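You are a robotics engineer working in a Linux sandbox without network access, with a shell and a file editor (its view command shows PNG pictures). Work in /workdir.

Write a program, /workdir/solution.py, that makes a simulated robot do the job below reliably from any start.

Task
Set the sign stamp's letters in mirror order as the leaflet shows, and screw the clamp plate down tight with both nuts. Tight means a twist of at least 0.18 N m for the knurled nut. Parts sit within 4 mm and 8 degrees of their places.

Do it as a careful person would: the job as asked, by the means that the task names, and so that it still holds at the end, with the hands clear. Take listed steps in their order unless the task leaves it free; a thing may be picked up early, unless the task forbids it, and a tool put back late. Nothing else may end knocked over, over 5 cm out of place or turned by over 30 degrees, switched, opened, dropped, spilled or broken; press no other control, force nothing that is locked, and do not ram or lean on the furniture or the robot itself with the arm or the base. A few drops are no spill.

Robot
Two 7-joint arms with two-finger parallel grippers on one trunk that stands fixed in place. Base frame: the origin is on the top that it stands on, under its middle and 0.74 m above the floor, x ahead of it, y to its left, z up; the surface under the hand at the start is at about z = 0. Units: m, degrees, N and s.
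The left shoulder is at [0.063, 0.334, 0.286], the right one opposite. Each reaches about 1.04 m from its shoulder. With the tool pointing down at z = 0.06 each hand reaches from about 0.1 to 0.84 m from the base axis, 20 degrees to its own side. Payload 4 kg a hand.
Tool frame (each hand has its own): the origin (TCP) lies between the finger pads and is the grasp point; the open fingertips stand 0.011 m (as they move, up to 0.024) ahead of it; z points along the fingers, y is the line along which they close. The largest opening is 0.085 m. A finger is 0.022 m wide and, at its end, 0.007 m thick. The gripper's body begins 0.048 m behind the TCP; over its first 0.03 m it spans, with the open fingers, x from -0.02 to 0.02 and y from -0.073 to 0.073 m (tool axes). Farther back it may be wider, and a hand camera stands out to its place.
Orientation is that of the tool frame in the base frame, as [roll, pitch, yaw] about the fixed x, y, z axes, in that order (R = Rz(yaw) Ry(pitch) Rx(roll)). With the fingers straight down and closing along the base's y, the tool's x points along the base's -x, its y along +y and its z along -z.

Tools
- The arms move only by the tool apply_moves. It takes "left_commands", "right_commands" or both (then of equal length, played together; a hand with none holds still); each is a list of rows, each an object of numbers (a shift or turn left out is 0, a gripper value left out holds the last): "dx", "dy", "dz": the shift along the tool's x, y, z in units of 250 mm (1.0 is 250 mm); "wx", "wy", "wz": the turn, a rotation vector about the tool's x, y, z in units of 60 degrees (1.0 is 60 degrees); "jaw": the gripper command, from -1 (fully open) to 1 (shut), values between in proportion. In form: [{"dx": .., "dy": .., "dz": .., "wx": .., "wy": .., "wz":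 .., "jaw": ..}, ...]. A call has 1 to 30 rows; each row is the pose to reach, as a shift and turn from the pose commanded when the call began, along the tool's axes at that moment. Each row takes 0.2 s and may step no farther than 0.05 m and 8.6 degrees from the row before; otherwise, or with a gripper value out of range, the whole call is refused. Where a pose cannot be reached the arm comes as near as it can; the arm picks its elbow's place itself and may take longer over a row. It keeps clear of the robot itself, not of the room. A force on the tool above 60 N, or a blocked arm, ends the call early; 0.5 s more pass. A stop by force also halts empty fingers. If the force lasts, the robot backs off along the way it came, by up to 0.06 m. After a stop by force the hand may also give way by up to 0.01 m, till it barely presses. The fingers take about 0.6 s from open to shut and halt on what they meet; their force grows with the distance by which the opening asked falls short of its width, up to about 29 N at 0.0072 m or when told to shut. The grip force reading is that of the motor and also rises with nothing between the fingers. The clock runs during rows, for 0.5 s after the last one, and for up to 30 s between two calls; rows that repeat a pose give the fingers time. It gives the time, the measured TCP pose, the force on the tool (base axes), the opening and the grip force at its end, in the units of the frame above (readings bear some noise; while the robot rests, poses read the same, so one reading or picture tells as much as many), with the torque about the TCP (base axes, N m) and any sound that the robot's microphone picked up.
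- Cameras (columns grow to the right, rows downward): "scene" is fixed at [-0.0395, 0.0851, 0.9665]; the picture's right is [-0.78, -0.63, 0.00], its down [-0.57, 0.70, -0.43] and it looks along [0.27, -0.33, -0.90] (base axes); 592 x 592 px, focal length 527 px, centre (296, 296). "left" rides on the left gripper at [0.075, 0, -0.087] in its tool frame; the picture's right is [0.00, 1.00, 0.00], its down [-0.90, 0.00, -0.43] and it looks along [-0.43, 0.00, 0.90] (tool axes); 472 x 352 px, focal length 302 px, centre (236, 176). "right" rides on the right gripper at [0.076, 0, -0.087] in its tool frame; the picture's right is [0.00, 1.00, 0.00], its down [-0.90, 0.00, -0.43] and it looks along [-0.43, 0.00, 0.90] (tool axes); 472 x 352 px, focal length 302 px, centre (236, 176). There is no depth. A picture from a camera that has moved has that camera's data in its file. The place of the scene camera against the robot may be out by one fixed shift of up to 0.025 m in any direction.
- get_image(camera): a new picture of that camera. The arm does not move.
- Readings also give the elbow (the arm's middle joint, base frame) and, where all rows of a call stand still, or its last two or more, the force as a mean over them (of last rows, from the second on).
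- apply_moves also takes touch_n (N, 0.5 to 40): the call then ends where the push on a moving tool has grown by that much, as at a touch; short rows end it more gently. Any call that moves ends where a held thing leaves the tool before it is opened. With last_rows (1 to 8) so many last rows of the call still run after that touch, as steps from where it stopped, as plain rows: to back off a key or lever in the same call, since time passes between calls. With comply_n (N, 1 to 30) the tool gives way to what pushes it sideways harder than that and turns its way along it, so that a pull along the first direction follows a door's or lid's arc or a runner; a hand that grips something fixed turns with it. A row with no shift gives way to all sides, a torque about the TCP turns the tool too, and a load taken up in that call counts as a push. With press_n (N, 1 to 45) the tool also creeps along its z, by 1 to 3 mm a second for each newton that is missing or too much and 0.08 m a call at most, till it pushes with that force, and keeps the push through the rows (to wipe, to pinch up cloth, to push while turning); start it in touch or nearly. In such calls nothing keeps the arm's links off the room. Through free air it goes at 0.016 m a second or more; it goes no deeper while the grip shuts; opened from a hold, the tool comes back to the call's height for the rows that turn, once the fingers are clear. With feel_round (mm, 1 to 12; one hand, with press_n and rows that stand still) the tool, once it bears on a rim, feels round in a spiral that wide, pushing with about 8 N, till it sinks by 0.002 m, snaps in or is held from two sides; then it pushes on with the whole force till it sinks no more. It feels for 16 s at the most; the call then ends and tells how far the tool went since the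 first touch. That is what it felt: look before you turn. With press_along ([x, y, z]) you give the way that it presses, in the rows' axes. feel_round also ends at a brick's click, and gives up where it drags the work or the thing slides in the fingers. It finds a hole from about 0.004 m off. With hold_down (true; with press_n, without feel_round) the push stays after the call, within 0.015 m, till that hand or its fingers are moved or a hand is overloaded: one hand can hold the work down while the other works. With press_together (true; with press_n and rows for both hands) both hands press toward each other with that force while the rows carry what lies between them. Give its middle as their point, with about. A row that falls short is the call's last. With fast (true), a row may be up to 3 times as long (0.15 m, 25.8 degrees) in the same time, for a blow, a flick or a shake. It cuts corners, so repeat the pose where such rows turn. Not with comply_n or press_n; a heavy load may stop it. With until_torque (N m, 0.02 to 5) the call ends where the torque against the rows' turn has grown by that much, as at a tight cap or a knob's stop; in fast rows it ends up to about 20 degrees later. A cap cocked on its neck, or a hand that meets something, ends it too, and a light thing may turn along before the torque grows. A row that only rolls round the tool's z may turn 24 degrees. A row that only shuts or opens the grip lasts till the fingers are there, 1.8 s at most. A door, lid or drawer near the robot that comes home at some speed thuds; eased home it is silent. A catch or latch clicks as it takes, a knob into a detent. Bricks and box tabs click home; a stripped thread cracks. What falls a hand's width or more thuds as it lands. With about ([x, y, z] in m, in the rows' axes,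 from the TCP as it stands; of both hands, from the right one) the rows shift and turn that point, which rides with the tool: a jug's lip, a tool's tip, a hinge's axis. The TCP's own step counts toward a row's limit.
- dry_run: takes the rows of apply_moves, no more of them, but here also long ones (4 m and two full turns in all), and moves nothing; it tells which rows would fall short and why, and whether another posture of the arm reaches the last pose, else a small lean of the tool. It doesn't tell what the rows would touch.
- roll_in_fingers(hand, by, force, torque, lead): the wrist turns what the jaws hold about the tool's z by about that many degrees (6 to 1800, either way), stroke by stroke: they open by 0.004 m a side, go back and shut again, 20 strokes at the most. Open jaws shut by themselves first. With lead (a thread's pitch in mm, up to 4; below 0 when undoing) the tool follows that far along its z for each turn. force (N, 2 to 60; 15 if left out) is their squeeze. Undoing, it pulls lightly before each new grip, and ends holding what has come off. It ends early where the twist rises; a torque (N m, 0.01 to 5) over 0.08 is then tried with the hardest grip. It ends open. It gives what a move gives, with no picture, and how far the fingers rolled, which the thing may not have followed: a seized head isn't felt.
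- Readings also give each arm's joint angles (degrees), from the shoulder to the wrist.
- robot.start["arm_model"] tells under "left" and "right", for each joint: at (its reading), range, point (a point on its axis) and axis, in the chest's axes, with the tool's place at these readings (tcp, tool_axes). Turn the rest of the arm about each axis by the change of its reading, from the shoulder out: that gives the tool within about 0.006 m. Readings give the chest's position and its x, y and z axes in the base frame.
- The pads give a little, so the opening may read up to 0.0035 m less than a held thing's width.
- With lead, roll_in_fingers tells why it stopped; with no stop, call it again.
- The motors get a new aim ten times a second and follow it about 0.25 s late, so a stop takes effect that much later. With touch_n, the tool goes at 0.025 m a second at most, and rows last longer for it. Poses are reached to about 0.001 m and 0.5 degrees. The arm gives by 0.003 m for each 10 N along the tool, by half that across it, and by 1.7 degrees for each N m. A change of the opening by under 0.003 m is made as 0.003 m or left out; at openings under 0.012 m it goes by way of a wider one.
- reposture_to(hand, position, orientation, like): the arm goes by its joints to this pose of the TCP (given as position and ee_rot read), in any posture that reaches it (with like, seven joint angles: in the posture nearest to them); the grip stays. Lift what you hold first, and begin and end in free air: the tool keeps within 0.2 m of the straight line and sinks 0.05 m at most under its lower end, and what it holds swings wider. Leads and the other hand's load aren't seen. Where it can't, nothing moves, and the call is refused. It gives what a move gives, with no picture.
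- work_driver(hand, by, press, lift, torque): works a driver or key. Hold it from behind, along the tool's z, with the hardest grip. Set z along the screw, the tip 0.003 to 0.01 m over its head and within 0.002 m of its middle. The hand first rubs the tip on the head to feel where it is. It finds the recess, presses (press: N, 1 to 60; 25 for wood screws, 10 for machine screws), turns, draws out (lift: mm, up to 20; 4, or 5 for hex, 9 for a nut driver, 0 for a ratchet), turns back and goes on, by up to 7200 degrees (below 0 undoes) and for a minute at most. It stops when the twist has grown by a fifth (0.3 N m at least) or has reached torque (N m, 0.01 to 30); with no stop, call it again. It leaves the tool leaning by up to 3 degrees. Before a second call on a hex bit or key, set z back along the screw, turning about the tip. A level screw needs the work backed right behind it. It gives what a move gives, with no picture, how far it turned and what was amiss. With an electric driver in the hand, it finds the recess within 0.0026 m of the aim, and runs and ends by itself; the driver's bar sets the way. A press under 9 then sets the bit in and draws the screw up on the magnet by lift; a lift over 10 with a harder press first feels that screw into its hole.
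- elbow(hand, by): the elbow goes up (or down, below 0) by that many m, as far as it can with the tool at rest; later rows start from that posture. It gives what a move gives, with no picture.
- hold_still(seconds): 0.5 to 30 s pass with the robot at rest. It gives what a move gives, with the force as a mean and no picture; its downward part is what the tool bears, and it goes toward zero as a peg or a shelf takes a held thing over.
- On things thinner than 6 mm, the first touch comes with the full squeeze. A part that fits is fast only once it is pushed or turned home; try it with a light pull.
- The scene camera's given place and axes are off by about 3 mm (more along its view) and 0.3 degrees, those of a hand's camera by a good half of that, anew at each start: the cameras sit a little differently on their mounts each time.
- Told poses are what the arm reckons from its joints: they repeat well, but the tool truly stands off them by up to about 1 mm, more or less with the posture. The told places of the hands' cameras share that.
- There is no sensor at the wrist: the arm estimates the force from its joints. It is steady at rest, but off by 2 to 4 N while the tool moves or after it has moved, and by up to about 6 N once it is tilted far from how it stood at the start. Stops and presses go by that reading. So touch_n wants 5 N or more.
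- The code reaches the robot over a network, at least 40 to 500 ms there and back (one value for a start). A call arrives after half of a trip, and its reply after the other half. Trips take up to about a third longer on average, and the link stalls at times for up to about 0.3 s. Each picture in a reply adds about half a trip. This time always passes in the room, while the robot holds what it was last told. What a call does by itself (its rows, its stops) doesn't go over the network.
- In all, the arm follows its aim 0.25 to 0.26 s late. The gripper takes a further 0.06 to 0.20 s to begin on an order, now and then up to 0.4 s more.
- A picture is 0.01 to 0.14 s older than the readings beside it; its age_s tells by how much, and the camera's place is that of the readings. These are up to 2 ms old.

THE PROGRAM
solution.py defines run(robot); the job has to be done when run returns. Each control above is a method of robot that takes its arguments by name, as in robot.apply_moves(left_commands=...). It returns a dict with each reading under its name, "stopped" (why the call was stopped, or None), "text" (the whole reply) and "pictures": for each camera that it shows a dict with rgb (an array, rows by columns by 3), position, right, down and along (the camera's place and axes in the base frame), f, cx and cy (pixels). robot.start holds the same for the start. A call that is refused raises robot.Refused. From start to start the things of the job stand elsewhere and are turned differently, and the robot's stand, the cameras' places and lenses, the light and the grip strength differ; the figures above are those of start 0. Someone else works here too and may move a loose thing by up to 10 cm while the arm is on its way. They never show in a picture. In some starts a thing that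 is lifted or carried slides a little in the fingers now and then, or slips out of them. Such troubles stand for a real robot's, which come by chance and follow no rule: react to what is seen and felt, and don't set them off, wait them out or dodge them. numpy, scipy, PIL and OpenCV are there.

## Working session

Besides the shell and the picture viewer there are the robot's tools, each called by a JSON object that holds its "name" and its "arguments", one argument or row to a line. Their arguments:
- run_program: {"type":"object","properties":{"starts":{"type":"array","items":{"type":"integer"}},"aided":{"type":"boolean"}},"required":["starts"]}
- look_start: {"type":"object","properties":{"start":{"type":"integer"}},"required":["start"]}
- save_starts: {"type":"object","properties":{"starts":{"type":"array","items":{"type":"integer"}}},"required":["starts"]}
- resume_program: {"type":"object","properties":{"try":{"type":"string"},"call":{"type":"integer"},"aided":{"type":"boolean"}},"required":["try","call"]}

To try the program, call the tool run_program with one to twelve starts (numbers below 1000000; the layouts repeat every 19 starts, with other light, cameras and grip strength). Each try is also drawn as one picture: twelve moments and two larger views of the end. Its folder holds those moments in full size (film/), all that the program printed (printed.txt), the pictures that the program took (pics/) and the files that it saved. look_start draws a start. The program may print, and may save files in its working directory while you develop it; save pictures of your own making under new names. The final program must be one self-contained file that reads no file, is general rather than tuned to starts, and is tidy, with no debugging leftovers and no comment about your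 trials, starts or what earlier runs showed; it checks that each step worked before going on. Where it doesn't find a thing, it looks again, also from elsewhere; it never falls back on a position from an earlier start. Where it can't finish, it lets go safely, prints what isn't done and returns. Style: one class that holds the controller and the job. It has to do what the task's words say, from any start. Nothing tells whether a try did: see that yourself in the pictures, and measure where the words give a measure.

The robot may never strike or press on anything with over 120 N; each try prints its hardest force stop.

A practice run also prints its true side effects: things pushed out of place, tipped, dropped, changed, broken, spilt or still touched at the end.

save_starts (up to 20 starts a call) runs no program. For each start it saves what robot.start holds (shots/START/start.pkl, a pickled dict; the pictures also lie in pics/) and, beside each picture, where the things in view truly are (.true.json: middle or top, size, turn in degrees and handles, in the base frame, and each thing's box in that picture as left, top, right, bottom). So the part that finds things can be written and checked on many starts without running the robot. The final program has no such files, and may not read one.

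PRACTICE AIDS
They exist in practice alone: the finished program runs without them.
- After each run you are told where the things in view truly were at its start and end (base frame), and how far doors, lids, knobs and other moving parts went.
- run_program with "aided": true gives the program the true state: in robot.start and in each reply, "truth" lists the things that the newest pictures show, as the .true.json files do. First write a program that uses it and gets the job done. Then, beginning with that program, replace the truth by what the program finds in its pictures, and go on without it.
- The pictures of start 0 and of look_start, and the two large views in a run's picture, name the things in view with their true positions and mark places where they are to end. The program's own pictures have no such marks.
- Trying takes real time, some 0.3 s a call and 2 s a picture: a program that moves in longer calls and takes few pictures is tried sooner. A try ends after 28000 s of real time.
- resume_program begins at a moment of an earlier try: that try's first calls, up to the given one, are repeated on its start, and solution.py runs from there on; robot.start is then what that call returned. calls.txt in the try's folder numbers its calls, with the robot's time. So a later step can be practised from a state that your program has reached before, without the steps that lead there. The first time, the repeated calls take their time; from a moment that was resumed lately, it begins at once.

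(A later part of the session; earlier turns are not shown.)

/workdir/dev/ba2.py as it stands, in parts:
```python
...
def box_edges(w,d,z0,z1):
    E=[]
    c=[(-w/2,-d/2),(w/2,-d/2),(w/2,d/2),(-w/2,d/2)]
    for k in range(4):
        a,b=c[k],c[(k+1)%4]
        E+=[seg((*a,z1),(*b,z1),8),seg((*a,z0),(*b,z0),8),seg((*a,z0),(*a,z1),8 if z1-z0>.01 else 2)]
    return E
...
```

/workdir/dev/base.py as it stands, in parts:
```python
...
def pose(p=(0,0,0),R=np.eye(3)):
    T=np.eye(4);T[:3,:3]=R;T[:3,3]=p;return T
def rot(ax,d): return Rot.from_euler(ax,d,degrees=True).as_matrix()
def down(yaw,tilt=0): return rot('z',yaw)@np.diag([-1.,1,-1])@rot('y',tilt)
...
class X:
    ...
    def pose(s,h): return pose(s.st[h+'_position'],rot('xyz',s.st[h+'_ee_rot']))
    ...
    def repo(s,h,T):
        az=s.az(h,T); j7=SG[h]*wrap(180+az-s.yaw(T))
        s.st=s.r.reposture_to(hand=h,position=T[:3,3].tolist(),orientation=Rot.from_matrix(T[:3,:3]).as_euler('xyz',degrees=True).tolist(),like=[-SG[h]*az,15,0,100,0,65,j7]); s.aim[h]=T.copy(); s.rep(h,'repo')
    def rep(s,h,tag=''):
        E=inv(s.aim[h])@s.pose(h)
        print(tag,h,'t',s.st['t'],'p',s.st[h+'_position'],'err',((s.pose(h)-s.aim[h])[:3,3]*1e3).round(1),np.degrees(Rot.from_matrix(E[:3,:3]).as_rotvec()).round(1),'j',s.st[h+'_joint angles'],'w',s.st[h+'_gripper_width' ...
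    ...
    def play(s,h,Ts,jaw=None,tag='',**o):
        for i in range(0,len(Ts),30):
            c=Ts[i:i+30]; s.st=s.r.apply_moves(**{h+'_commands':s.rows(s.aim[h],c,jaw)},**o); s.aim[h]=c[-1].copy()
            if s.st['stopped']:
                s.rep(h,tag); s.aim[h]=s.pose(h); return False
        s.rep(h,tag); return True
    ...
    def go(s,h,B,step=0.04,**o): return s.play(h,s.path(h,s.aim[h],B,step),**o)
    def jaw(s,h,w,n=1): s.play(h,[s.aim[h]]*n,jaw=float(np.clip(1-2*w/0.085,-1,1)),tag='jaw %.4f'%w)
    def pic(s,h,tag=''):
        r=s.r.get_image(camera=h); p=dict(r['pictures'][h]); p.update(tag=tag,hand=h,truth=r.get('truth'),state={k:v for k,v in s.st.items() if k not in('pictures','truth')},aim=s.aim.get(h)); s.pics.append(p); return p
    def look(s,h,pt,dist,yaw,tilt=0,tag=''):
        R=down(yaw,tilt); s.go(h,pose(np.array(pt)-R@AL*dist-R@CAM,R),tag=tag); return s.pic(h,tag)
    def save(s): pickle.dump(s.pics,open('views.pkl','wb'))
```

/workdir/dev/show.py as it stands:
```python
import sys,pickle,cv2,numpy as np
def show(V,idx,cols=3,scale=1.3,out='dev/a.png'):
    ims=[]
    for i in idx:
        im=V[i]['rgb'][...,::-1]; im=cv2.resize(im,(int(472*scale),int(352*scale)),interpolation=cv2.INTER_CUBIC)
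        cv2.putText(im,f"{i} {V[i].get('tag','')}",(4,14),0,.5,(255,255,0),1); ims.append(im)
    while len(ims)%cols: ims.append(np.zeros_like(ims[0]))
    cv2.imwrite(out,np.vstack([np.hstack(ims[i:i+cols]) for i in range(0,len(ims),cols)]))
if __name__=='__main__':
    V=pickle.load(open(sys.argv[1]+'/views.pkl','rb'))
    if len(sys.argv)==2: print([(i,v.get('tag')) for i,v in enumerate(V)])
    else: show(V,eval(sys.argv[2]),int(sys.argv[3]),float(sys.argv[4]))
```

View /workdir/dev/a.png

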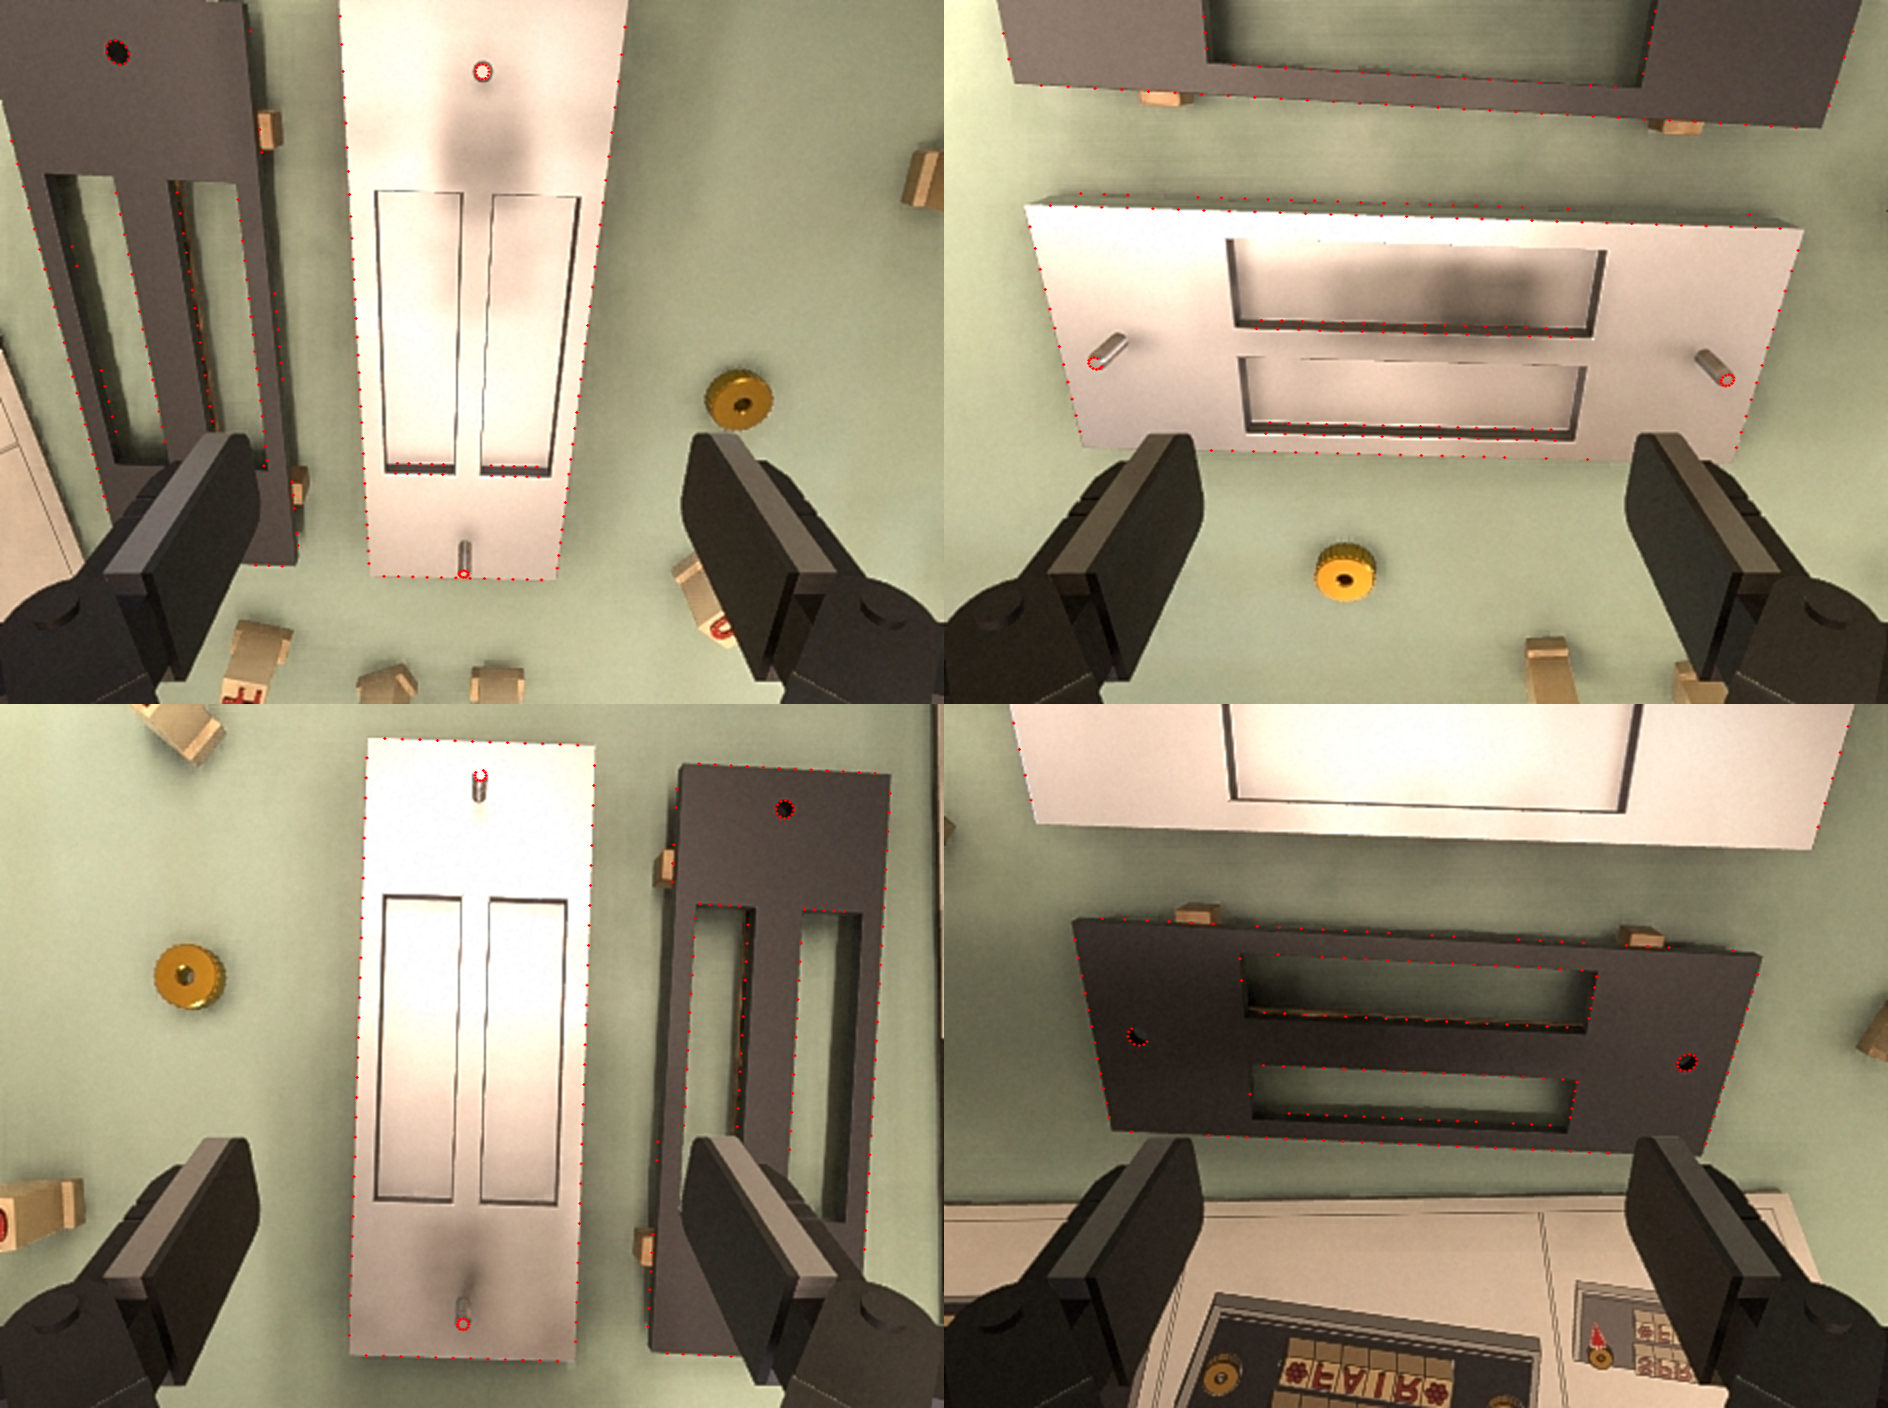

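```bash
cd /workdir; sed -i 's/8 if z1-z0>.01 else 2/8 if d<.026 else 2/' dev/ba2.py; python3 dev/ba2.py
```

```text
0.2936528400804618 {'x1': 338.87, 'y1': -359.01, 'a1': -96.61, 'x2': 356.82, 'y2': -297.93, 'a2': 45.13, 'w': 19.45, 'd': 21.63, 'h': 34.43, 'fd': 29.88, 'fh': 7.17, 'z0': 0.38}
```

View /workdir/dev/a.png

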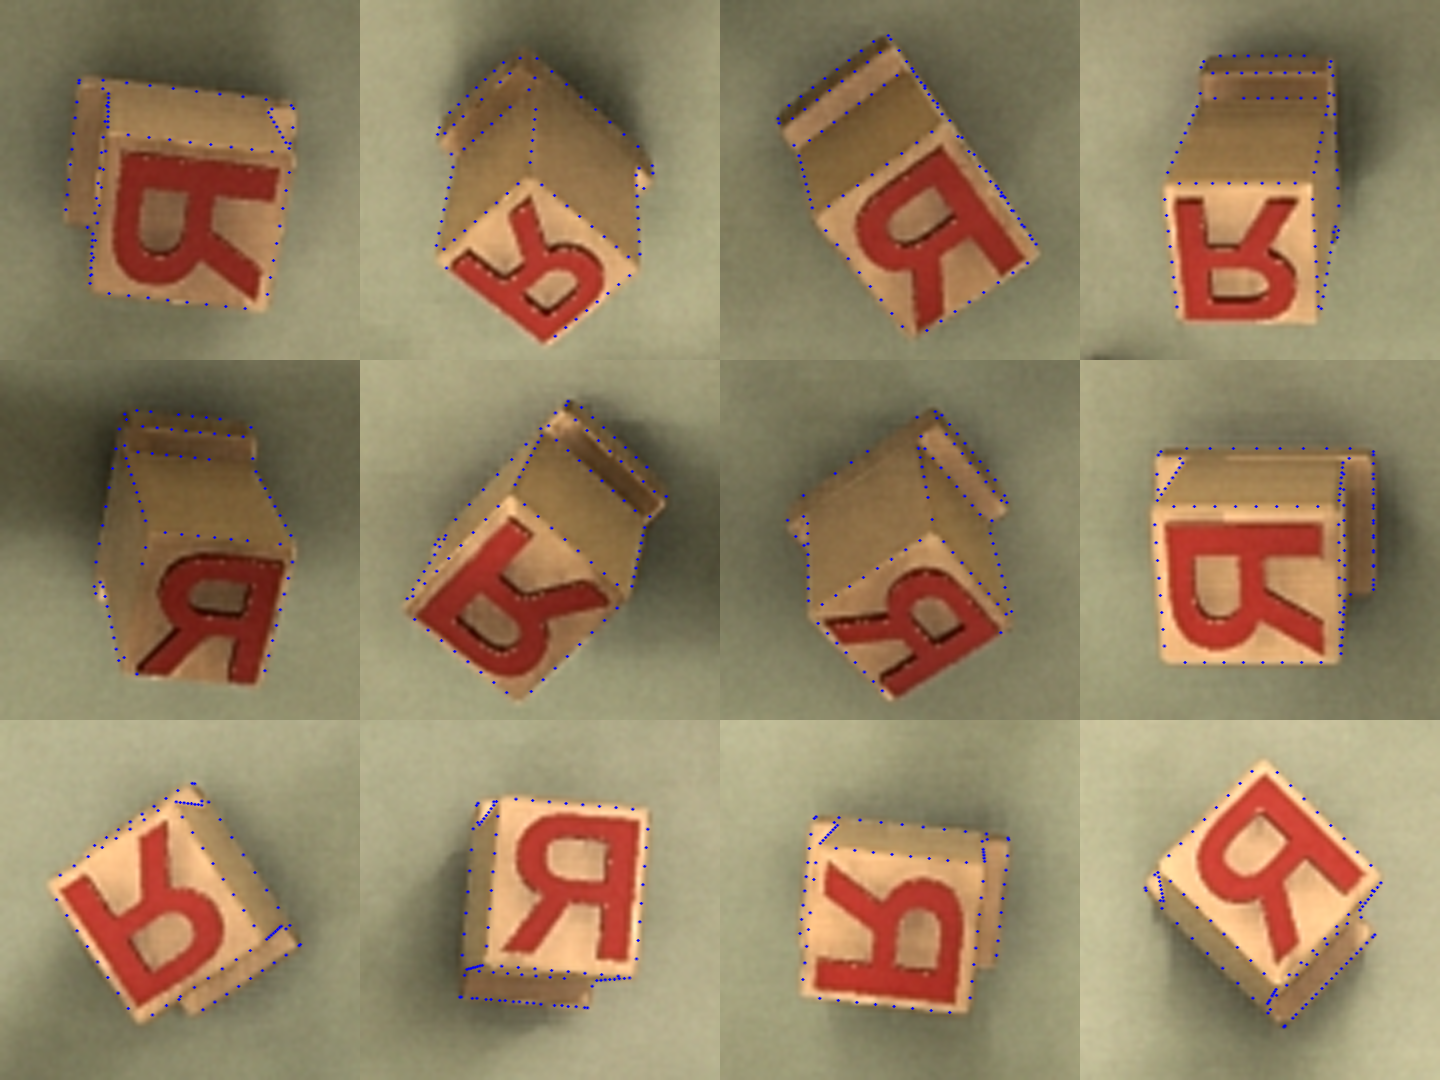

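```bash
cd /workdir; cat dev/base.py - > solution.py <<'E'
def run(robot):
    x=X(robot)
    try: main(x)
    finally: x.save()
def P(x,y,z,yaw): return pose((x,y,z),rot('z',yaw))
def sh(x=0,y=0,z=0): return pose((x,y,z))
def main(x):
    x.repo('left',pose((0.3,0.55,0.35),down(90)))
    x.repo('right',pose((0.35,-0.4,0.2),down(90)))
    h='right'
    bed=P(.30988,-.12024,0,-91.85)
    G=pose((0.002,0,0.041),down(180))
    def line(T,step=0.02,**o): return x.go(h,T,step=step,**o)
    def pick(S):
        line(sh(z=.07)@S@G,.04,jaw=0.);x.pic(h,'above')
        line(S@G,tag='down');x.pic(h,'at')
        x.jaw(h,0);x.pic(h,'shut')
        line(sh(z=.07)@S@G,tag='lift');x.pic(h,'held')
    def feel(T,d,n,step):
        for k in range(1,n+1):
            x.play(h,[T@sh(*(np.array(d)*k*step))]*3,tag='feel %s %.1f'%(d,k*step*1e3))
        x.pic(h,'felt')
    pick(P(.33887,-.359,0,-96.6))
    S=bed@sh(-.045,.021,0)
    line(sh(z=.07)@S@G,.04);x.pic(h,'over')
    line(sh(z=.021)@S@G);x.pic(h,'hover')
    line(sh(z=.009)@S@G,step=.002,touch_n=6,tag='insert');x.pic(h,'in')
    T=sh(z=.013)@S@G; line(T)
    feel(T,(0,1,0),5,.0005); line(T); feel(T,(0,-1,0),5,.0005); line(T)
    T=T@sh(-.004); line(T); feel(T,(-1,0,0),7,.0005); line(T)
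    T=sh(z=.013)@bed@sh(.049,.021,0)@G; line(T); feel(T,(1,0,0),8,.0005);line(T)
    T=sh(z=.014)@bed@sh(-.0505,.021,0)@G; line(T); feel(T,(0,0,1),8,.0005)
    T=sh(z=.0118)@bed@sh(-.0505,.021,0)@G; line(T)
    x.jaw(h,0.029); x.pic(h,'released'); line(sh(z=.07)@T); x.pic(h,'placed')
    pick(P(.35682,-.29793,0,45.1))
    S=bed@sh(-.027,.021,0)
    line(sh(z=.07)@S@G,.04);x.pic(h,'over')
    line(sh(z=.021)@S@G);x.pic(h,'hover')
    line(sh(z=.009)@S@G,step=.002,touch_n=6,tag='insert');x.pic(h,'in')
    T=sh(z=.013)@bed@sh(-.029,.021,0)@G; line(T); feel(T,(-1,0,0),8,.0005)
    T=sh(z=.0118)@bed@sh(-.0305,.021,0)@G; line(T)
    x.jaw(h,0.029); x.pic(h,'released'); line(sh(z=.07)@T,jaw=.3); x.pic(h,'placed')
    C=P(.42784,-.12544,0,-93); G=pose((0,0,.026),down(180))
    line(sh(z=.07)@C@G,.04,jaw=-1.); x.pic(h,'plate above')
    line(sh(z=.012)@C@G); x.pic(h,'plate near')
    line(C@G,step=.003,touch_n=6,tag='plate down'); x.pic(h,'plate at')
    x.jaw(h,0); x.pic(h,'plate shut')
    line(sh(z=.05)@C@G,step=.01,tag='lift'); x.pic(h,'plate held'); x.st=x.r.hold_still(seconds=1); x.rep(h)
    line(sh(z=.05)@bed@G); x.pic(h,'plate over')
    line(sh(z=.037)@bed@G); x.pic(h,'plate hover')
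    line(sh(z=.025)@bed@G,step=.003,touch_n=6); x.pic(h,'plate hover')
    line(sh(z=.002)@bed@G,step=.003,touch_n=6,tag='plate set'); x.pic(h,'plate set')
    x.jaw(h,.085); line(sh(z=.09)@bed@G); x.pic(h,'plate placed')
    x.look(h,(.193,-.089,.01),.17,180,tag='nut')
E
```

```text
(no output)
```

{"name": "run_program", "arguments": {
  "starts": [0],
  "aided": true
}}

```text
start 0: the program ran to its end; ended at 128 s after 120 calls; force stops 0; side effects: none; picture: runs/006_start0/film.png
truly, at the start (base frame, m): type bed middle [0.31, -0.12, 0.018], turned -92.0 degrees; letter s stamp middle [0.131, -0.184, 0.019], turned -87.0 degrees; letter p stamp middle [0.189, 0.017, 0.019], turned -130.0 degrees; letter r stamp middle [0.357, -0.298, 0.019], turned 45.0 degrees; letter i stamp middle [0.325, 0.147, 0.019], turned -6.0 degrees; letter n stamp middle [0.115, -0.261, 0.019], turned -82.0 degrees; letter g stamp middle [0.19, -0.361, 0.019], turned 41.0 degrees; daisy stamp middle [0.11, 0.16, 0.019], turned 100.0 degrees; letter f stamp middle [0.424, 0.064, 0.019], turned 73.0 degrees; letter a stamp middle [0.295, 0.099, 0.019], turned -92.0 degrees; letter i stamp middle [0.358, 0.1, 0.019], turned -65.0 degrees; letter r stamp middle [0.339, -0.358, 0.019], turned -96.0 degrees; daisy stamp middle [0.157, -0.422, 0.019], turned -29.0 degrees; clamp plate middle [0.428, -0.125, 0.017], turned -93.0 degrees; knurled nut middle [0.24, 0.175, 0.005], turned 59.0 degrees; knurled nut middle [0.193, -0.089, 0.005], turned 153.0 degrees
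truly, at the end (base frame, m): type bed middle [0.31, -0.12, 0.018], turned -92.0 degrees; letter s stamp middle [0.131, -0.184, 0.019], turned -87.0 degrees; letter p stamp middle [0.189, 0.017, 0.019], turned -130.0 degrees; letter i stamp middle [0.325, 0.147, 0.019], turned -6.0 degrees; letter n stamp middle [0.115, -0.261, 0.019], turned -82.0 degrees; letter g stamp middle [0.19, -0.361, 0.019], turned 41.0 degrees; daisy stamp middle [0.11, 0.16, 0.019], turned 100.0 degrees; letter f stamp middle [0.424, 0.064, 0.019], turned 73.0 degrees; letter a stamp middle [0.295, 0.099, 0.019], turned -92.0 degrees; letter i stamp middle [0.358, 0.1, 0.019], turned -65.0 degrees; letter r stamp middle [0.333, -0.069, 0.03], turned -92.0 degrees; daisy stamp middle [0.157, -0.422, 0.019], turned -29.0 degrees; clamp plate middle [0.309, -0.119, 0.022], turned -92.0 degrees; knurled nut middle [0.24, 0.175, 0.005], turned 59.0 degrees; knurled nut middle [0.193, -0.089, 0.005], turned 153.0 degrees; plate rest middle [0.428, -0.125, 0.007], turned -93.0 degrees
, 10.4, 30.9, -132.0] w 0.0853 0.0 F [-0.4, 0.4, 1.1] [-0.02, 0.1, 0.11] None {}
plate down right t 110.2 p [0.4267, -0.1262, 0.0259] err [-1.1 -0.8 -0.1] [ 0.2 -0.1  0.4] j [23.3, 39.9, -8.0, 111.6, 10.6, 28.9, -132.1] w 0.0853 0.1 F [0.0, 1.4, 0.7] [-0.11, 0.12, 0.21] None {}
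jaw 0.0000 right t 111.9 p [0.4274, -0.126, 0.0266] err [-0.4 -0.6  0.6] [ 0.2 -0.1  0.4] j [23.3, 39.8, -8.0, 111.5, 10.6, 29.1, -132.1] w 0.082 28.9 F [-0.2, 0.5, 1.5] [-0.26, 0.12, 0.1] None {}
lift right t 113.8 p [0.4271, -0.1256, 0.0759] err [-0.7 -0.2 -0.1] [-0.   0.1  0.4] j [21.5, 34.1, -10.6, 109.4, 9.9, 37.4, -131.7] w 0.082 28.3 F [0.5, 0.5, -1.7] [0.04, 0.15, 0.09] None {}
 right t 115.6 p [0.4269, -0.1255, 0.0757] err [-0.9 -0.1 -0.3] [-0.   0.1  0.4] j [21.6, 34.2, -10.6, 109.4, 9.9, 37.4, -131.7] w 0.082 28.4 F [0.8, 0.7, -1.9] [0.01, 0.16, 0.07] None {}
 right t 117.4 p [0.309, -0.1203, 0.0758] err [-0.9 -0.1 -0.2] [0.2 0.1 0.5] j [33.3, 26.2, -8.8, 127.0, 8.9, 27.4, -141.6] w 0.082 28.4 F [-0.8, 0.7, -0.9] [-0.12, 0.0, 0.08] None {}
 right t 118.3 p [0.3092, -0.1203, 0.0632] err [-0.7 -0.1  0.2] [0.1 0.1 0.5] j [33.9, 28.0, -8.0, 127.6, 9.4, 24.9, -141.9] w 0.082 28.9 F [0.0, 0.4, -0.4] [-0.01, 0.09, 0.14] None {}
 right t 119.9 p [0.3095, -0.1201, 0.0512] err [-0.4  0.1  0.2] [0.1 0.1 0.5] j [33.4, 30.1, -8.7, 128.1, 11.8, 22.6, -144.4] w 0.082 28.7 F [-0.1, 0.3, -0.4] [0.0, 0.25, 0.18] None {}
plate set right t 122.5 p [0.3095, -0.1201, 0.0316] err [-0.4  0.1  3.6] [ 0.3 -0.2  0.6] j [34.8, 33.0, -6.9, 129.1, 12.4, 18.1, -144.8] w 0.082 29.0 F [-0.1, 1.2, 0.5] [-0.21, 0.03, 0.24] stopped in row 8 (right hand): the force on the tool changed by as much as was asked; the commanded pose now lies on the row's line, as far along as the tool got {'stopped in row 8 (right hand)': "the force on the tool changed by as much as was asked; the commanded pose now lies on the row's line, as far along as the tool got"}
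jaw 0.0850 right t 123.4 p [0.3095, -0.1201, 0.0315] err [ 0.   0.  -0.1] [ 0.  0. -0.] j [34.8, 33.1, -6.9, 129.1, 12.4, 18.1, -144.8] w 0.0853 0.1 F [0.0, 1.3, 0.1] [-0.22, 0.05, 0.2] None {}
 right t 125.0 p [0.3102, -0.1199, 0.1161] err [0.3 0.3 0.1] [-0.   0.1  0. ] j [30.7, 20.6, -11.6, 124.1, 7.0, 35.9, -139.1] w 0.0853 0.0 F [0.6, 1.5, 0.3] [-0.12, 0.17, 0.14] None {}
nut right t 128.2 p [0.1904, -0.0892, 0.0769] err [-0.9 -0.2  0.6] [-0.2  0.  -0.4] j [35.3, 25.9, -33.6, 135.1, 32.5, 26.8, -95.5] w 0.0853 0.1 F [0.7, 1.1, 0.0] [-0.15, 0.06, 0.21] None {}
```

```bash
cd /workdir; sed -E 's/ j \[[^]]*\]//; s/right t//; s/None \{\}//' runs/006_start0/printed.txt | cut -c1-165 | sed -n '3,82p'; python3 dev/show.py runs/006_start0
```

```text
  9.7 p [0.3384, -0.3601, 0.1112] err [-0.2  0.9  0.2] [-0.  -0.1 -0.1] w 0.0433 0.0 F [0.5, 1.3, 1.1] [-0.1, 0.12, 0.28] 
down  11.3 p [0.3381, -0.3607, 0.0409] err [-0.5  0.3 -0.1] [-0.  -0.2 -0.2] w 0.0433 0.2 F [0.3, 0.1, 0.9] [0.04, 0.05, 0.03] 
jaw 0.0000  13.2 p [0.3383, -0.361, 0.0412] err [-0.3 -0.   0.2] [ 0.1 -0.2 -0.2] w 0.022 28.7 F [0.2, 0.6, 1.3] [0.0, 0.07, 0.04] 
lift  14.8 p [0.3382, -0.3611, 0.1115] err [-0.4 -0.1  0.5] [ 0.1 -0.2 -0.2] w 0.022 28.7 F [0.2, 1.0, 0.3] [0.02, 0.12, 0.1] 
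  17.3 p [0.332, -0.0779, 0.1107] err [-0.3  0.  -0.3] [ 0.  -0.2  0. ] w 0.022 29.3 F [-0.1, 1.1, 0.7] [-0.1, 0.12, 0.13] 
  18.7 p [0.3319, -0.0784, 0.062] err [-0.4 -0.5  0. ] [ 0.  -0.1  0. ] w 0.022 29.0 F [0.0, 1.6, -0.7] [-0.23, 0.11, 0.29] 
insert  20.9 p [0.3321, -0.0779, 0.052] err [-0.2  0.   2. ] [ 0.  -0.1  0. ] w 0.022 29.6 F [0.4, 0.0, 1.3] [-0.05, 0.08, 0.21] stopped in row 6 (right hand): the f
  21.9 p [0.3322, -0.0778, 0.0539] err [-0.1  0.1 -0.1] [ 0.  -0.1  0. ] w 0.022 28.8 F [0.7, 0.3, -0.2] [-0.03, 0.08, 0.15] 
feel (0, 1, 0) 0.5  23.1 p [0.3321, -0.0779, 0.0538] err [ 0.3  0.  -0.2] [ 0.  -0.1  0. ] w 0.022 29.3 F [0.4, 0.5, -0.1] [-0.05, 0.07, 0.16] 
feel (0, 1, 0) 1.0  24.3 p [0.3321, -0.0779, 0.0538] err [ 0.8  0.  -0.2] [ 0.  -0.1  0. ] w 0.022 28.6 F [0.6, 0.5, -0.1] [-0.04, 0.09, 0.16] 
feel (0, 1, 0) 1.5  25.5 p [0.3317, -0.0783, 0.0539] err [ 0.9 -0.4 -0.1] [0.2 0.  0. ] w 0.022 28.6 F [3.3, -0.3, -0.3] [-0.01, 0.0, 0.17] 
feel (0, 1, 0) 2.0  26.7 p [0.3317, -0.0782, 0.0539] err [ 1.4 -0.3 -0.1] [0.2 0.  0. ] w 0.022 29.3 F [3.2, -0.2, -0.3] [-0.04, -0.02, 0.18] 
feel (0, 1, 0) 2.5  27.9 p [0.3317, -0.0782, 0.0539] err [ 1.9 -0.3 -0.1] [0.2 0.  0. ] w 0.022 28.5 F [3.4, -0.1, -0.3] [-0.03, 0.0, 0.17] 
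  28.9 p [0.3319, -0.0782, 0.0539] err [-0.4 -0.3 -0.1] [ 0.  -0.1  0. ] w 0.022 28.9 F [1.2, 0.7, 0.0] [-0.07, 0.06, 0.15] 
feel (0, -1, 0) 0.5  30.1 p [0.3326, -0.0776, 0.0538] err [-0.2  0.4 -0.2] [ 0.  -0.1  0. ] w 0.022 28.8 F [0.5, 0.8, 0.0] [-0.06, 0.07, 0.14] 
feel (0, -1, 0) 1.0  31.3 p [0.3327, -0.0783, 0.0535] err [-0.6 -0.3 -0.5] [-0.1 -0.1  0. ] w 0.022 28.7 F [-1.4, 1.3, 0.0] [0.0, 0.12, 0.14] 
feel (0, -1, 0) 1.5  32.5 p [0.3328, -0.0783, 0.0535] err [-1.  -0.3 -0.5] [-0.3 -0.1  0. ] w 0.022 28.9 F [-3.2, 1.4, 0.6] [0.01, 0.18, 0.09] 
feel (0, -1, 0) 2.0  33.7 p [0.3328, -0.0784, 0.0535] err [-1.5 -0.4 -0.5] [-0.3 -0.1  0. ] w 0.022 28.7 F [-3.3, 1.3, 0.5] [0.02, 0.17, 0.11] 
feel (0, -1, 0) 2.5  34.9 p [0.3329, -0.0783, 0.0534] err [-1.9 -0.3 -0.6] [-0.4  0.1  0.1] w 0.022 29.0 F [-4.3, 0.8, 1.0] [-0.03, 0.21, 0.13] 
  35.9 p [0.3326, -0.0784, 0.0533] err [ 0.3 -0.5 -0.7] [-0.1 -0.1  0. ] w 0.022 28.7 F [-0.9, 1.0, -0.8] [-0.03, 0.11, 0.15] 
  36.6 p [0.3326, -0.0741, 0.0536] err [ 0.2 -0.2 -0.4] [ 0.  -0.1  0. ] w 0.022 29.2 F [0.7, 0.9, -0.9] [-0.08, 0.08, 0.2] 
feel (-1, 0, 0) 0.5  37.9 p [0.3326, -0.074, 0.0537] err [ 0.2 -0.6 -0.3] [ 0.  -0.1  0. ] w 0.022 29.5 F [0.6, 0.9, -0.9] [-0.1, 0.05, 0.21] 
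feel (-1, 0, 0) 1.0  39.1 p [0.332, -0.0731, 0.0536] err [-0.4 -0.2 -0.4] [ 0.  -0.1  0. ] w 0.022 28.3 F [0.9, 1.0, -0.9] [-0.05, 0.1, 0.24] 
feel (-1, 0, 0) 1.5  40.3 p [0.3329, -0.0722, 0.0534] err [ 0.5  0.2 -0.6] [ 0.  -0.1  0. ] w 0.022 29.0 F [0.7, 1.1, -0.6] [-0.03, 0.03, 0.21] 
feel (-1, 0, 0) 2.0  41.5 p [0.3329, -0.0722, 0.0535] err [ 0.4 -0.3 -0.5] [ 0.  -0.1  0. ] w 0.022 29.2 F [0.6, 1.2, -0.5] [-0.07, 0.02, 0.2] 
feel (-1, 0, 0) 2.5  42.7 p [0.3323, -0.0721, 0.0534] err [-0.2 -0.7 -0.6] [-0.  -0.   0.1] w 0.022 29.0 F [1.1, 0.1, -0.7] [-0.11, 0.09, 0.23] 
feel (-1, 0, 0) 3.0  43.9 p [0.3324, -0.072, 0.0534] err [-0.1 -1.1 -0.6] [-0.1  0.2  0.1] w 0.022 29.0 F [0.8, -1.4, 0.0] [-0.18, 0.06, 0.24] 
feel (-1, 0, 0) 3.5  45.1 p [0.3323, -0.072, 0.0534] err [-0.2 -1.6 -0.6] [-0.1  0.2  0.1] w 0.022 29.0 F [1.0, -1.3, 0.2] [-0.18, 0.1, 0.23] 
  46.0 p [0.3329, -0.0741, 0.0537] err [ 0.5 -0.2 -0.3] [ 0.  -0.1  0. ] w 0.022 28.9 F [0.5, 1.1, -0.3] [-0.03, 0.11, 0.16] 
  47.7 p [0.3293, -0.1716, 0.0542] err [0.1 0.3 0.2] [ 0.  -0.1  0. ] w 0.022 29.1 F [-0.2, 2.0, 0.1] [-0.41, 0.01, 0.17] 
feel (1, 0, 0) 0.5  48.9 p [0.3295, -0.1724, 0.0537] err [ 0.3 -0.  -0.3] [ 0.  -0.1  0. ] w 0.022 28.8 F [-0.3, 1.7, 0.1] [-0.38, 0.0, 0.22] 
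feel (1, 0, 0) 1.0  50.1 p [0.3295, -0.1724, 0.0537] err [ 0.3  0.5 -0.3] [ 0.  -0.1  0. ] w 0.022 29.0 F [-0.1, 1.9, -0.1] [-0.39, 0.06, 0.23] 
feel (1, 0, 0) 1.5  51.3 p [0.3293, -0.1737, 0.054] err [ 0.1 -0.3  0. ] [ 0.  -0.1  0. ] w 0.022 29.1 F [-0.8, 1.8, -0.1] [-0.4, -0.03, 0.23] 
feel (1, 0, 0) 2.0  52.5 p [0.3292, -0.1736, 0.054] err [0.  0.3 0. ] [ 0.  -0.1  0. ] w 0.022 28.5 F [-0.8, 1.9, -0.2] [-0.41, -0.03, 0.2] 
feel (1, 0, 0) 2.5  53.7 p [0.3298, -0.1738, 0.054] err [0.7 0.6 0. ] [-0.1 -0.2  0. ] w 0.022 29.1 F [-1.6, 4.2, 0.0] [-0.32, -0.04, 0.24] 
feel (1, 0, 0) 3.0  54.9 p [0.3298, -0.1739, 0.054] err [0.7 1.  0. ] [ 0.  -0.4  0. ] w 0.022 28.7 F [-1.5, 5.6, -0.2] [-0.29, -0.05, 0.23] 
feel (1, 0, 0) 3.5  56.1 p [0.3298, -0.1739, 0.054] err [0.7 1.5 0. ] [ 0.  -0.4  0. ] w 0.022 28.7 F [-1.5, 5.5, -0.2] [-0.27, -0.02, 0.24] 
feel (1, 0, 0) 4.0  57.4 p [0.3297, -0.174, 0.0541] err [0.6 1.9 0.1] [ 0.1 -0.5  0.1] w 0.022 29.2 F [-0.5, 6.5, -0.6] [-0.24, -0.09, 0.22] 
  58.3 p [0.3292, -0.1717, 0.0539] err [-0.   0.2 -0.1] [0.  0.  0.1] w 0.022 28.8 F [-0.5, 1.5, -0.4] [-0.34, -0.08, 0.15] 
  59.9 p [0.3324, -0.0725, 0.0547] err [-0.  -0.1 -0.3] [-0.1 -0.   0. ] w 0.022 29.2 F [0.2, 1.1, 0.3] [-0.21, -0.05, 0.12] 
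feel (0, 0, 1) 0.5  61.1 p [0.3326, -0.0726, 0.0549] err [ 0.2 -0.2  0.4] [ 0.  -0.1  0. ] w 0.022 29.0 F [0.4, 1.0, 0.4] [-0.21, -0.06, 0.16] 
feel (0, 0, 1) 1.0  62.3 p [0.3326, -0.0724, 0.0537] err [ 0.2  0.  -0.3] [ 0.  -0.1  0. ] w 0.022 28.5 F [0.7, 1.2, 0.6] [-0.25, 0.0, 0.13] 
feel (0, 0, 1) 1.5  63.5 p [0.3326, -0.0724, 0.0537] err [0.2 0.  0.2] [ 0.  -0.1  0. ] w 0.022 29.2 F [0.6, 1.1, 0.6] [-0.25, -0.01, 0.14] 
feel (0, 0, 1) 2.0  64.7 p [0.3327, -0.0724, 0.0527] err [ 0.3  0.  -0.3] [ 0.  -0.1  0. ] w 0.022 29.0 F [0.5, 1.2, 0.7] [-0.25, -0.07, 0.15] 
feel (0, 0, 1) 2.5  66.0 p [0.3327, -0.0724, 0.0528] err [0.3 0.  0.3] [ 0.  -0.1  0. ] w 0.022 29.0 F [0.7, 1.0, 0.8] [-0.24, -0.05, 0.15] 
feel (0, 0, 1) 3.0  67.2 p [0.3327, -0.0723, 0.0519] err [ 0.3  0.1 -0.1] [ 0.  -0.1  0. ] w 0.022 29.4 F [0.8, 1.1, 2.0] [-0.25, -0.09, 0.1] 
feel (0, 0, 1) 3.5  68.4 p [0.3327, -0.0723, 0.0519] err [0.3 0.1 0.4] [ 0.  -0.1  0. ] w 0.022 29.0 F [0.6, 1.1, 2.2] [-0.28, -0.11, 0.13] 
feel (0, 0, 1) 4.0  69.6 p [0.3327, -0.0723, 0.0519] err [0.3 0.1 0.9] [ 0.  -0.1  0. ] w 0.022 28.6 F [0.3, 0.9, 4.3] [-0.27, -0.08, 0.14] 
  70.6 p [0.3327, -0.0724, 0.0527] err [ 0.3  0.  -0.1] [ 0.  -0.1  0. ] w 0.022 28.9 F [0.1, 1.2, 1.2] [-0.25, -0.11, 0.07] 
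jaw 0.0290  72.1 p [0.3328, -0.0723, 0.0527] err [ 0.4  0.1 -0.1] [ 0.  -0.1  0. ] w 0.0288 0.1 F [0.1, 1.1, 1.2] [-0.23, -0.12, 0.06] 
  73.7 p [0.3321, -0.0725, 0.1229] err [-0.3 -0.1  0.1] [ 0.  -0.1  0. ] w 0.0288 0.0 F [0.2, 0.5, 0.2] [0.0, 0.16, 0.09] 
  78.0 p [0.3586, -0.2963, 0.1109] err [ 0.4  0.2 -0.1] [-0.1  0.2 -0.1] w 0.0428 0.1 F [-1.1, 0.5, 0.0] [-0.03, -0.16, 0.18] 
down  79.6 p [0.3583, -0.2965, 0.0409] err [ 0.1  0.  -0.1] [-0.1 -0.   0.1] w 0.0428 0.1 F [0.6, 2.0, 0.9] [-0.13, 0.07, 0.06] 
jaw 0.0000  80.9 p [0.3583, -0.2964, 0.0413] err [0.1 0.1 0.3] [-0.1  0.1  0.1] w 0.022 29.2 F [0.4, 2.0, 0.9] [-0.12, 0.07, 0.05] 
lift  82.7 p [0.3584, -0.2959, 0.1114] err [0.2 0.6 0.4] [-0.1  0.1  0.1] w 0.022 28.9 F [0.8, 0.1, 0.3] [0.02, 0.13, 0.08] 
  87.1 p [0.3318, -0.096, 0.1105] err [ 0.1 -0.1 -0.5] [ 0.   0.1 -0.2] w 0.022 28.4 F [0.4, 0.0, -0.1] [0.08, 0.06, 0.19] 
  88.5 p [0.3312, -0.0956, 0.0618] err [-0.5  0.3 -0.2] [ 0.   0.1 -0.3] w 0.022 29.0 F [-0.3, 0.8, 1.1] [-0.25, -0.03, 0.11] 
insert  90.7 p [0.3322, -0.096, 0.052] err [ 0.5 -0.1  2. ] [-0.1  0.1 -0.3] w 0.022 28.3 F [-0.4, 0.5, 1.8] [-0.24, 0.05, 0.21] stopped in row 6 (right hand): the f
  91.7 p [0.3315, -0.0938, 0.0542] err [-0.2  0.1  0.2] [-0.   0.1  0.1] w 0.022 28.8 F [-0.7, 0.9, 0.6] [-0.23, -0.13, 0.25] 
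feel (-1, 0, 0) 0.5  92.9 p [0.3315, -0.0939, 0.054] err [-0.3 -0.5  0. ] [-0.1  0.1  0.2] w 0.022 28.3 F [-0.6, 0.9, 0.7] [-0.23, -0.13, 0.24] 
feel (-1, 0, 0) 1.0  94.1 p [0.3315, -0.0929, 0.0539] err [-0.3  0.  -0.1] [-0.   0.1  0.1] w 0.022 29.1 F [-0.5, 1.2, 0.7] [-0.25, -0.15, 0.21] 
feel (-1, 0, 0) 1.5  95.3 p [0.3315, -0.093, 0.0539] err [-0.3 -0.6 -0.1] [-0.   0.1  0.1] w 0.022 29.2 F [-0.5, 1.2, 0.8] [-0.23, -0.12, 0.22] 
feel (-1, 0, 0) 2.0  96.5 p [0.3316, -0.092, 0.0539] err [-0.2 -0.1 -0.1] [-0.   0.1  0.1] w 0.022 28.7 F [0.0, 1.4, 0.4] [-0.19, -0.02, 0.24] 
feel (-1, 0, 0) 2.5  97.7 p [0.3316, -0.092, 0.0539] err [-0.2 -0.6 -0.1] [-0.   0.1  0.1] w 0.022 28.5 F [-0.2, 1.2, 0.6] [-0.21, -0.03, 0.24] 
feel (-1, 0, 0) 3.0  98.9 p [0.3315, -0.0915, 0.0538] err [-0.3 -0.6 -0.2] [0.1 0.1 0.1] w 0.022 28.7 F [1.8, 0.5, 0.5] [-0.23, -0.08, 0.3] 
feel (-1, 0, 0) 3.5  100.1 p [0.3316, -0.0913, 0.0538] err [-0.3 -0.9 -0.2] [-0.   0.3  0.1] w 0.022 29.4 F [1.2, -1.3, 1.4] [-0.24, -0.02, 0.3] 
feel (-1, 0, 0) 4.0  101.3 p [0.3316, -0.0913, 0.0538] err [-0.3 -1.4 -0.2] [-0.   0.3  0.1] w 0.022 28.9 F [1.1, -1.3, 1.2] [-0.26, -0.02, 0.28] 
  102.5 p [0.3314, -0.0925, 0.0529] err [-0.4 -0.1  0.1] [0.  0.  0.1] w 0.022 29.2 F [0.9, 1.7, 1.0] [-0.13, 0.05, 0.27] 
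jaw 0.0290  104.0 p [0.3314, -0.0925, 0.0528] err [-0.4 -0.1  0. ] [-0.   0.1  0.1] w 0.0288 0.1 F [-0.2, 1.6, 1.2] [-0.18, 0.06, 0.28] 
  105.5 p [0.3317, -0.0924, 0.1233] err [-0.1  0.   0.5] [0.  0.  0.1] w 0.0288 0.0 F [0.2, 1.2, 0.7] [-0.13, 0.04, -0.03] 
  107.1 p [0.4273, -0.126, 0.0961] err [-0.5 -0.6  0.1] [ 0.1 -0.2  0.4] w 0.0853 0.0 F [0.1, 1.0, 0.3] [-0.04, 0.23, 0.13] 
  108.4 p [0.4272, -0.1259, 0.0383] err [-0.6 -0.5  0.3] [ 0.2 -0.2  0.4] w 0.0853 0.0 F [-0.4, 0.4, 1.1] [-0.02, 0.1, 0.11] 
plate down  110.2 p [0.4267, -0.1262, 0.0259] err [-1.1 -0.8 -0.1] [ 0.2 -0.1  0.4] w 0.0853 0.1 F [0.0, 1.4, 0.7] [-0.11, 0.12, 0.21] 
jaw 0.0000  111.9 p [0.4274, -0.126, 0.0266] err [-0.4 -0.6  0.6] [ 0.2 -0.1  0.4] w 0.082 28.9 F [-0.2, 0.5, 1.5] [-0.26, 0.12, 0.1] 
lift  113.8 p [0.4271, -0.1256, 0.0759] err [-0.7 -0.2 -0.1] [-0.   0.1  0.4] w 0.082 28.3 F [0.5, 0.5, -1.7] [0.04, 0.15, 0.09] 
  115.6 p [0.4269, -0.1255, 0.0757] err [-0.9 -0.1 -0.3] [-0.   0.1  0.4] w 0.082 28.4 F [0.8, 0.7, -1.9] [0.01, 0.16, 0.07] 
  117.4 p [0.309, -0.1203, 0.0758] err [-0.9 -0.1 -0.2] [0.2 0.1 0.5] w 0.082 28.4 F [-0.8, 0.7, -0.9] [-0.12, 0.0, 0.08] 
  118.3 p [0.3092, -0.1203, 0.0632] err [-0.7 -0.1  0.2] [0.1 0.1 0.5] w 0.082 28.9 F [0.0, 0.4, -0.4] [-0.01, 0.09, 0.14] 
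  119.9 p [0.3095, -0.1201, 0.0512] err [-0.4  0.1  0.2] [0.1 0.1 0.5] w 0.082 28.7 F [-0.1, 0.3, -0.4] [0.0, 0.25, 0.18] 
plate set  122.5 p [0.3095, -0.1201, 0.0316] err [-0.4  0.1  3.6] [ 0.3 -0.2  0.6] w 0.082 29.0 F [-0.1, 1.2, 0.5] [-0.21, 0.03, 0.24] stopped in row 8 (right hand):
[(0, 'above'), (1, 'at'), (2, 'shut'), (3, 'held'), (4, 'over'), (5, 'hover'), (6, 'in'), (7, 'felt'), (8, 'felt'), (9, 'felt'), (10, 'felt'), (11, 'felt'), (12, 'released'), (13, 'placed'), (14, 'above'), (15, 'at'), (16, 'shut'), (17, 'held'), (18, 'over'), (19, 'hover'), (20, 'in'), (21, 'felt'), (22, 'released'), (23, 'placed'), (24, 'plate above'), (25, 'plate near'), (26, 'plate at'), (27, 'plate shut'), (28, 'plate held'), (29, 'plate over'), (30, 'plate hover'), (31, 'plate hover'), (32, 'plate set'), (33, 'plate placed'), (34, 'nut')]
```

```bash
cd /workdir; python3 dev/show.py runs/006_start0 "[1,3,5,19,23,26,29,30,33]" 3 1.35
```

```text
(no output)
```

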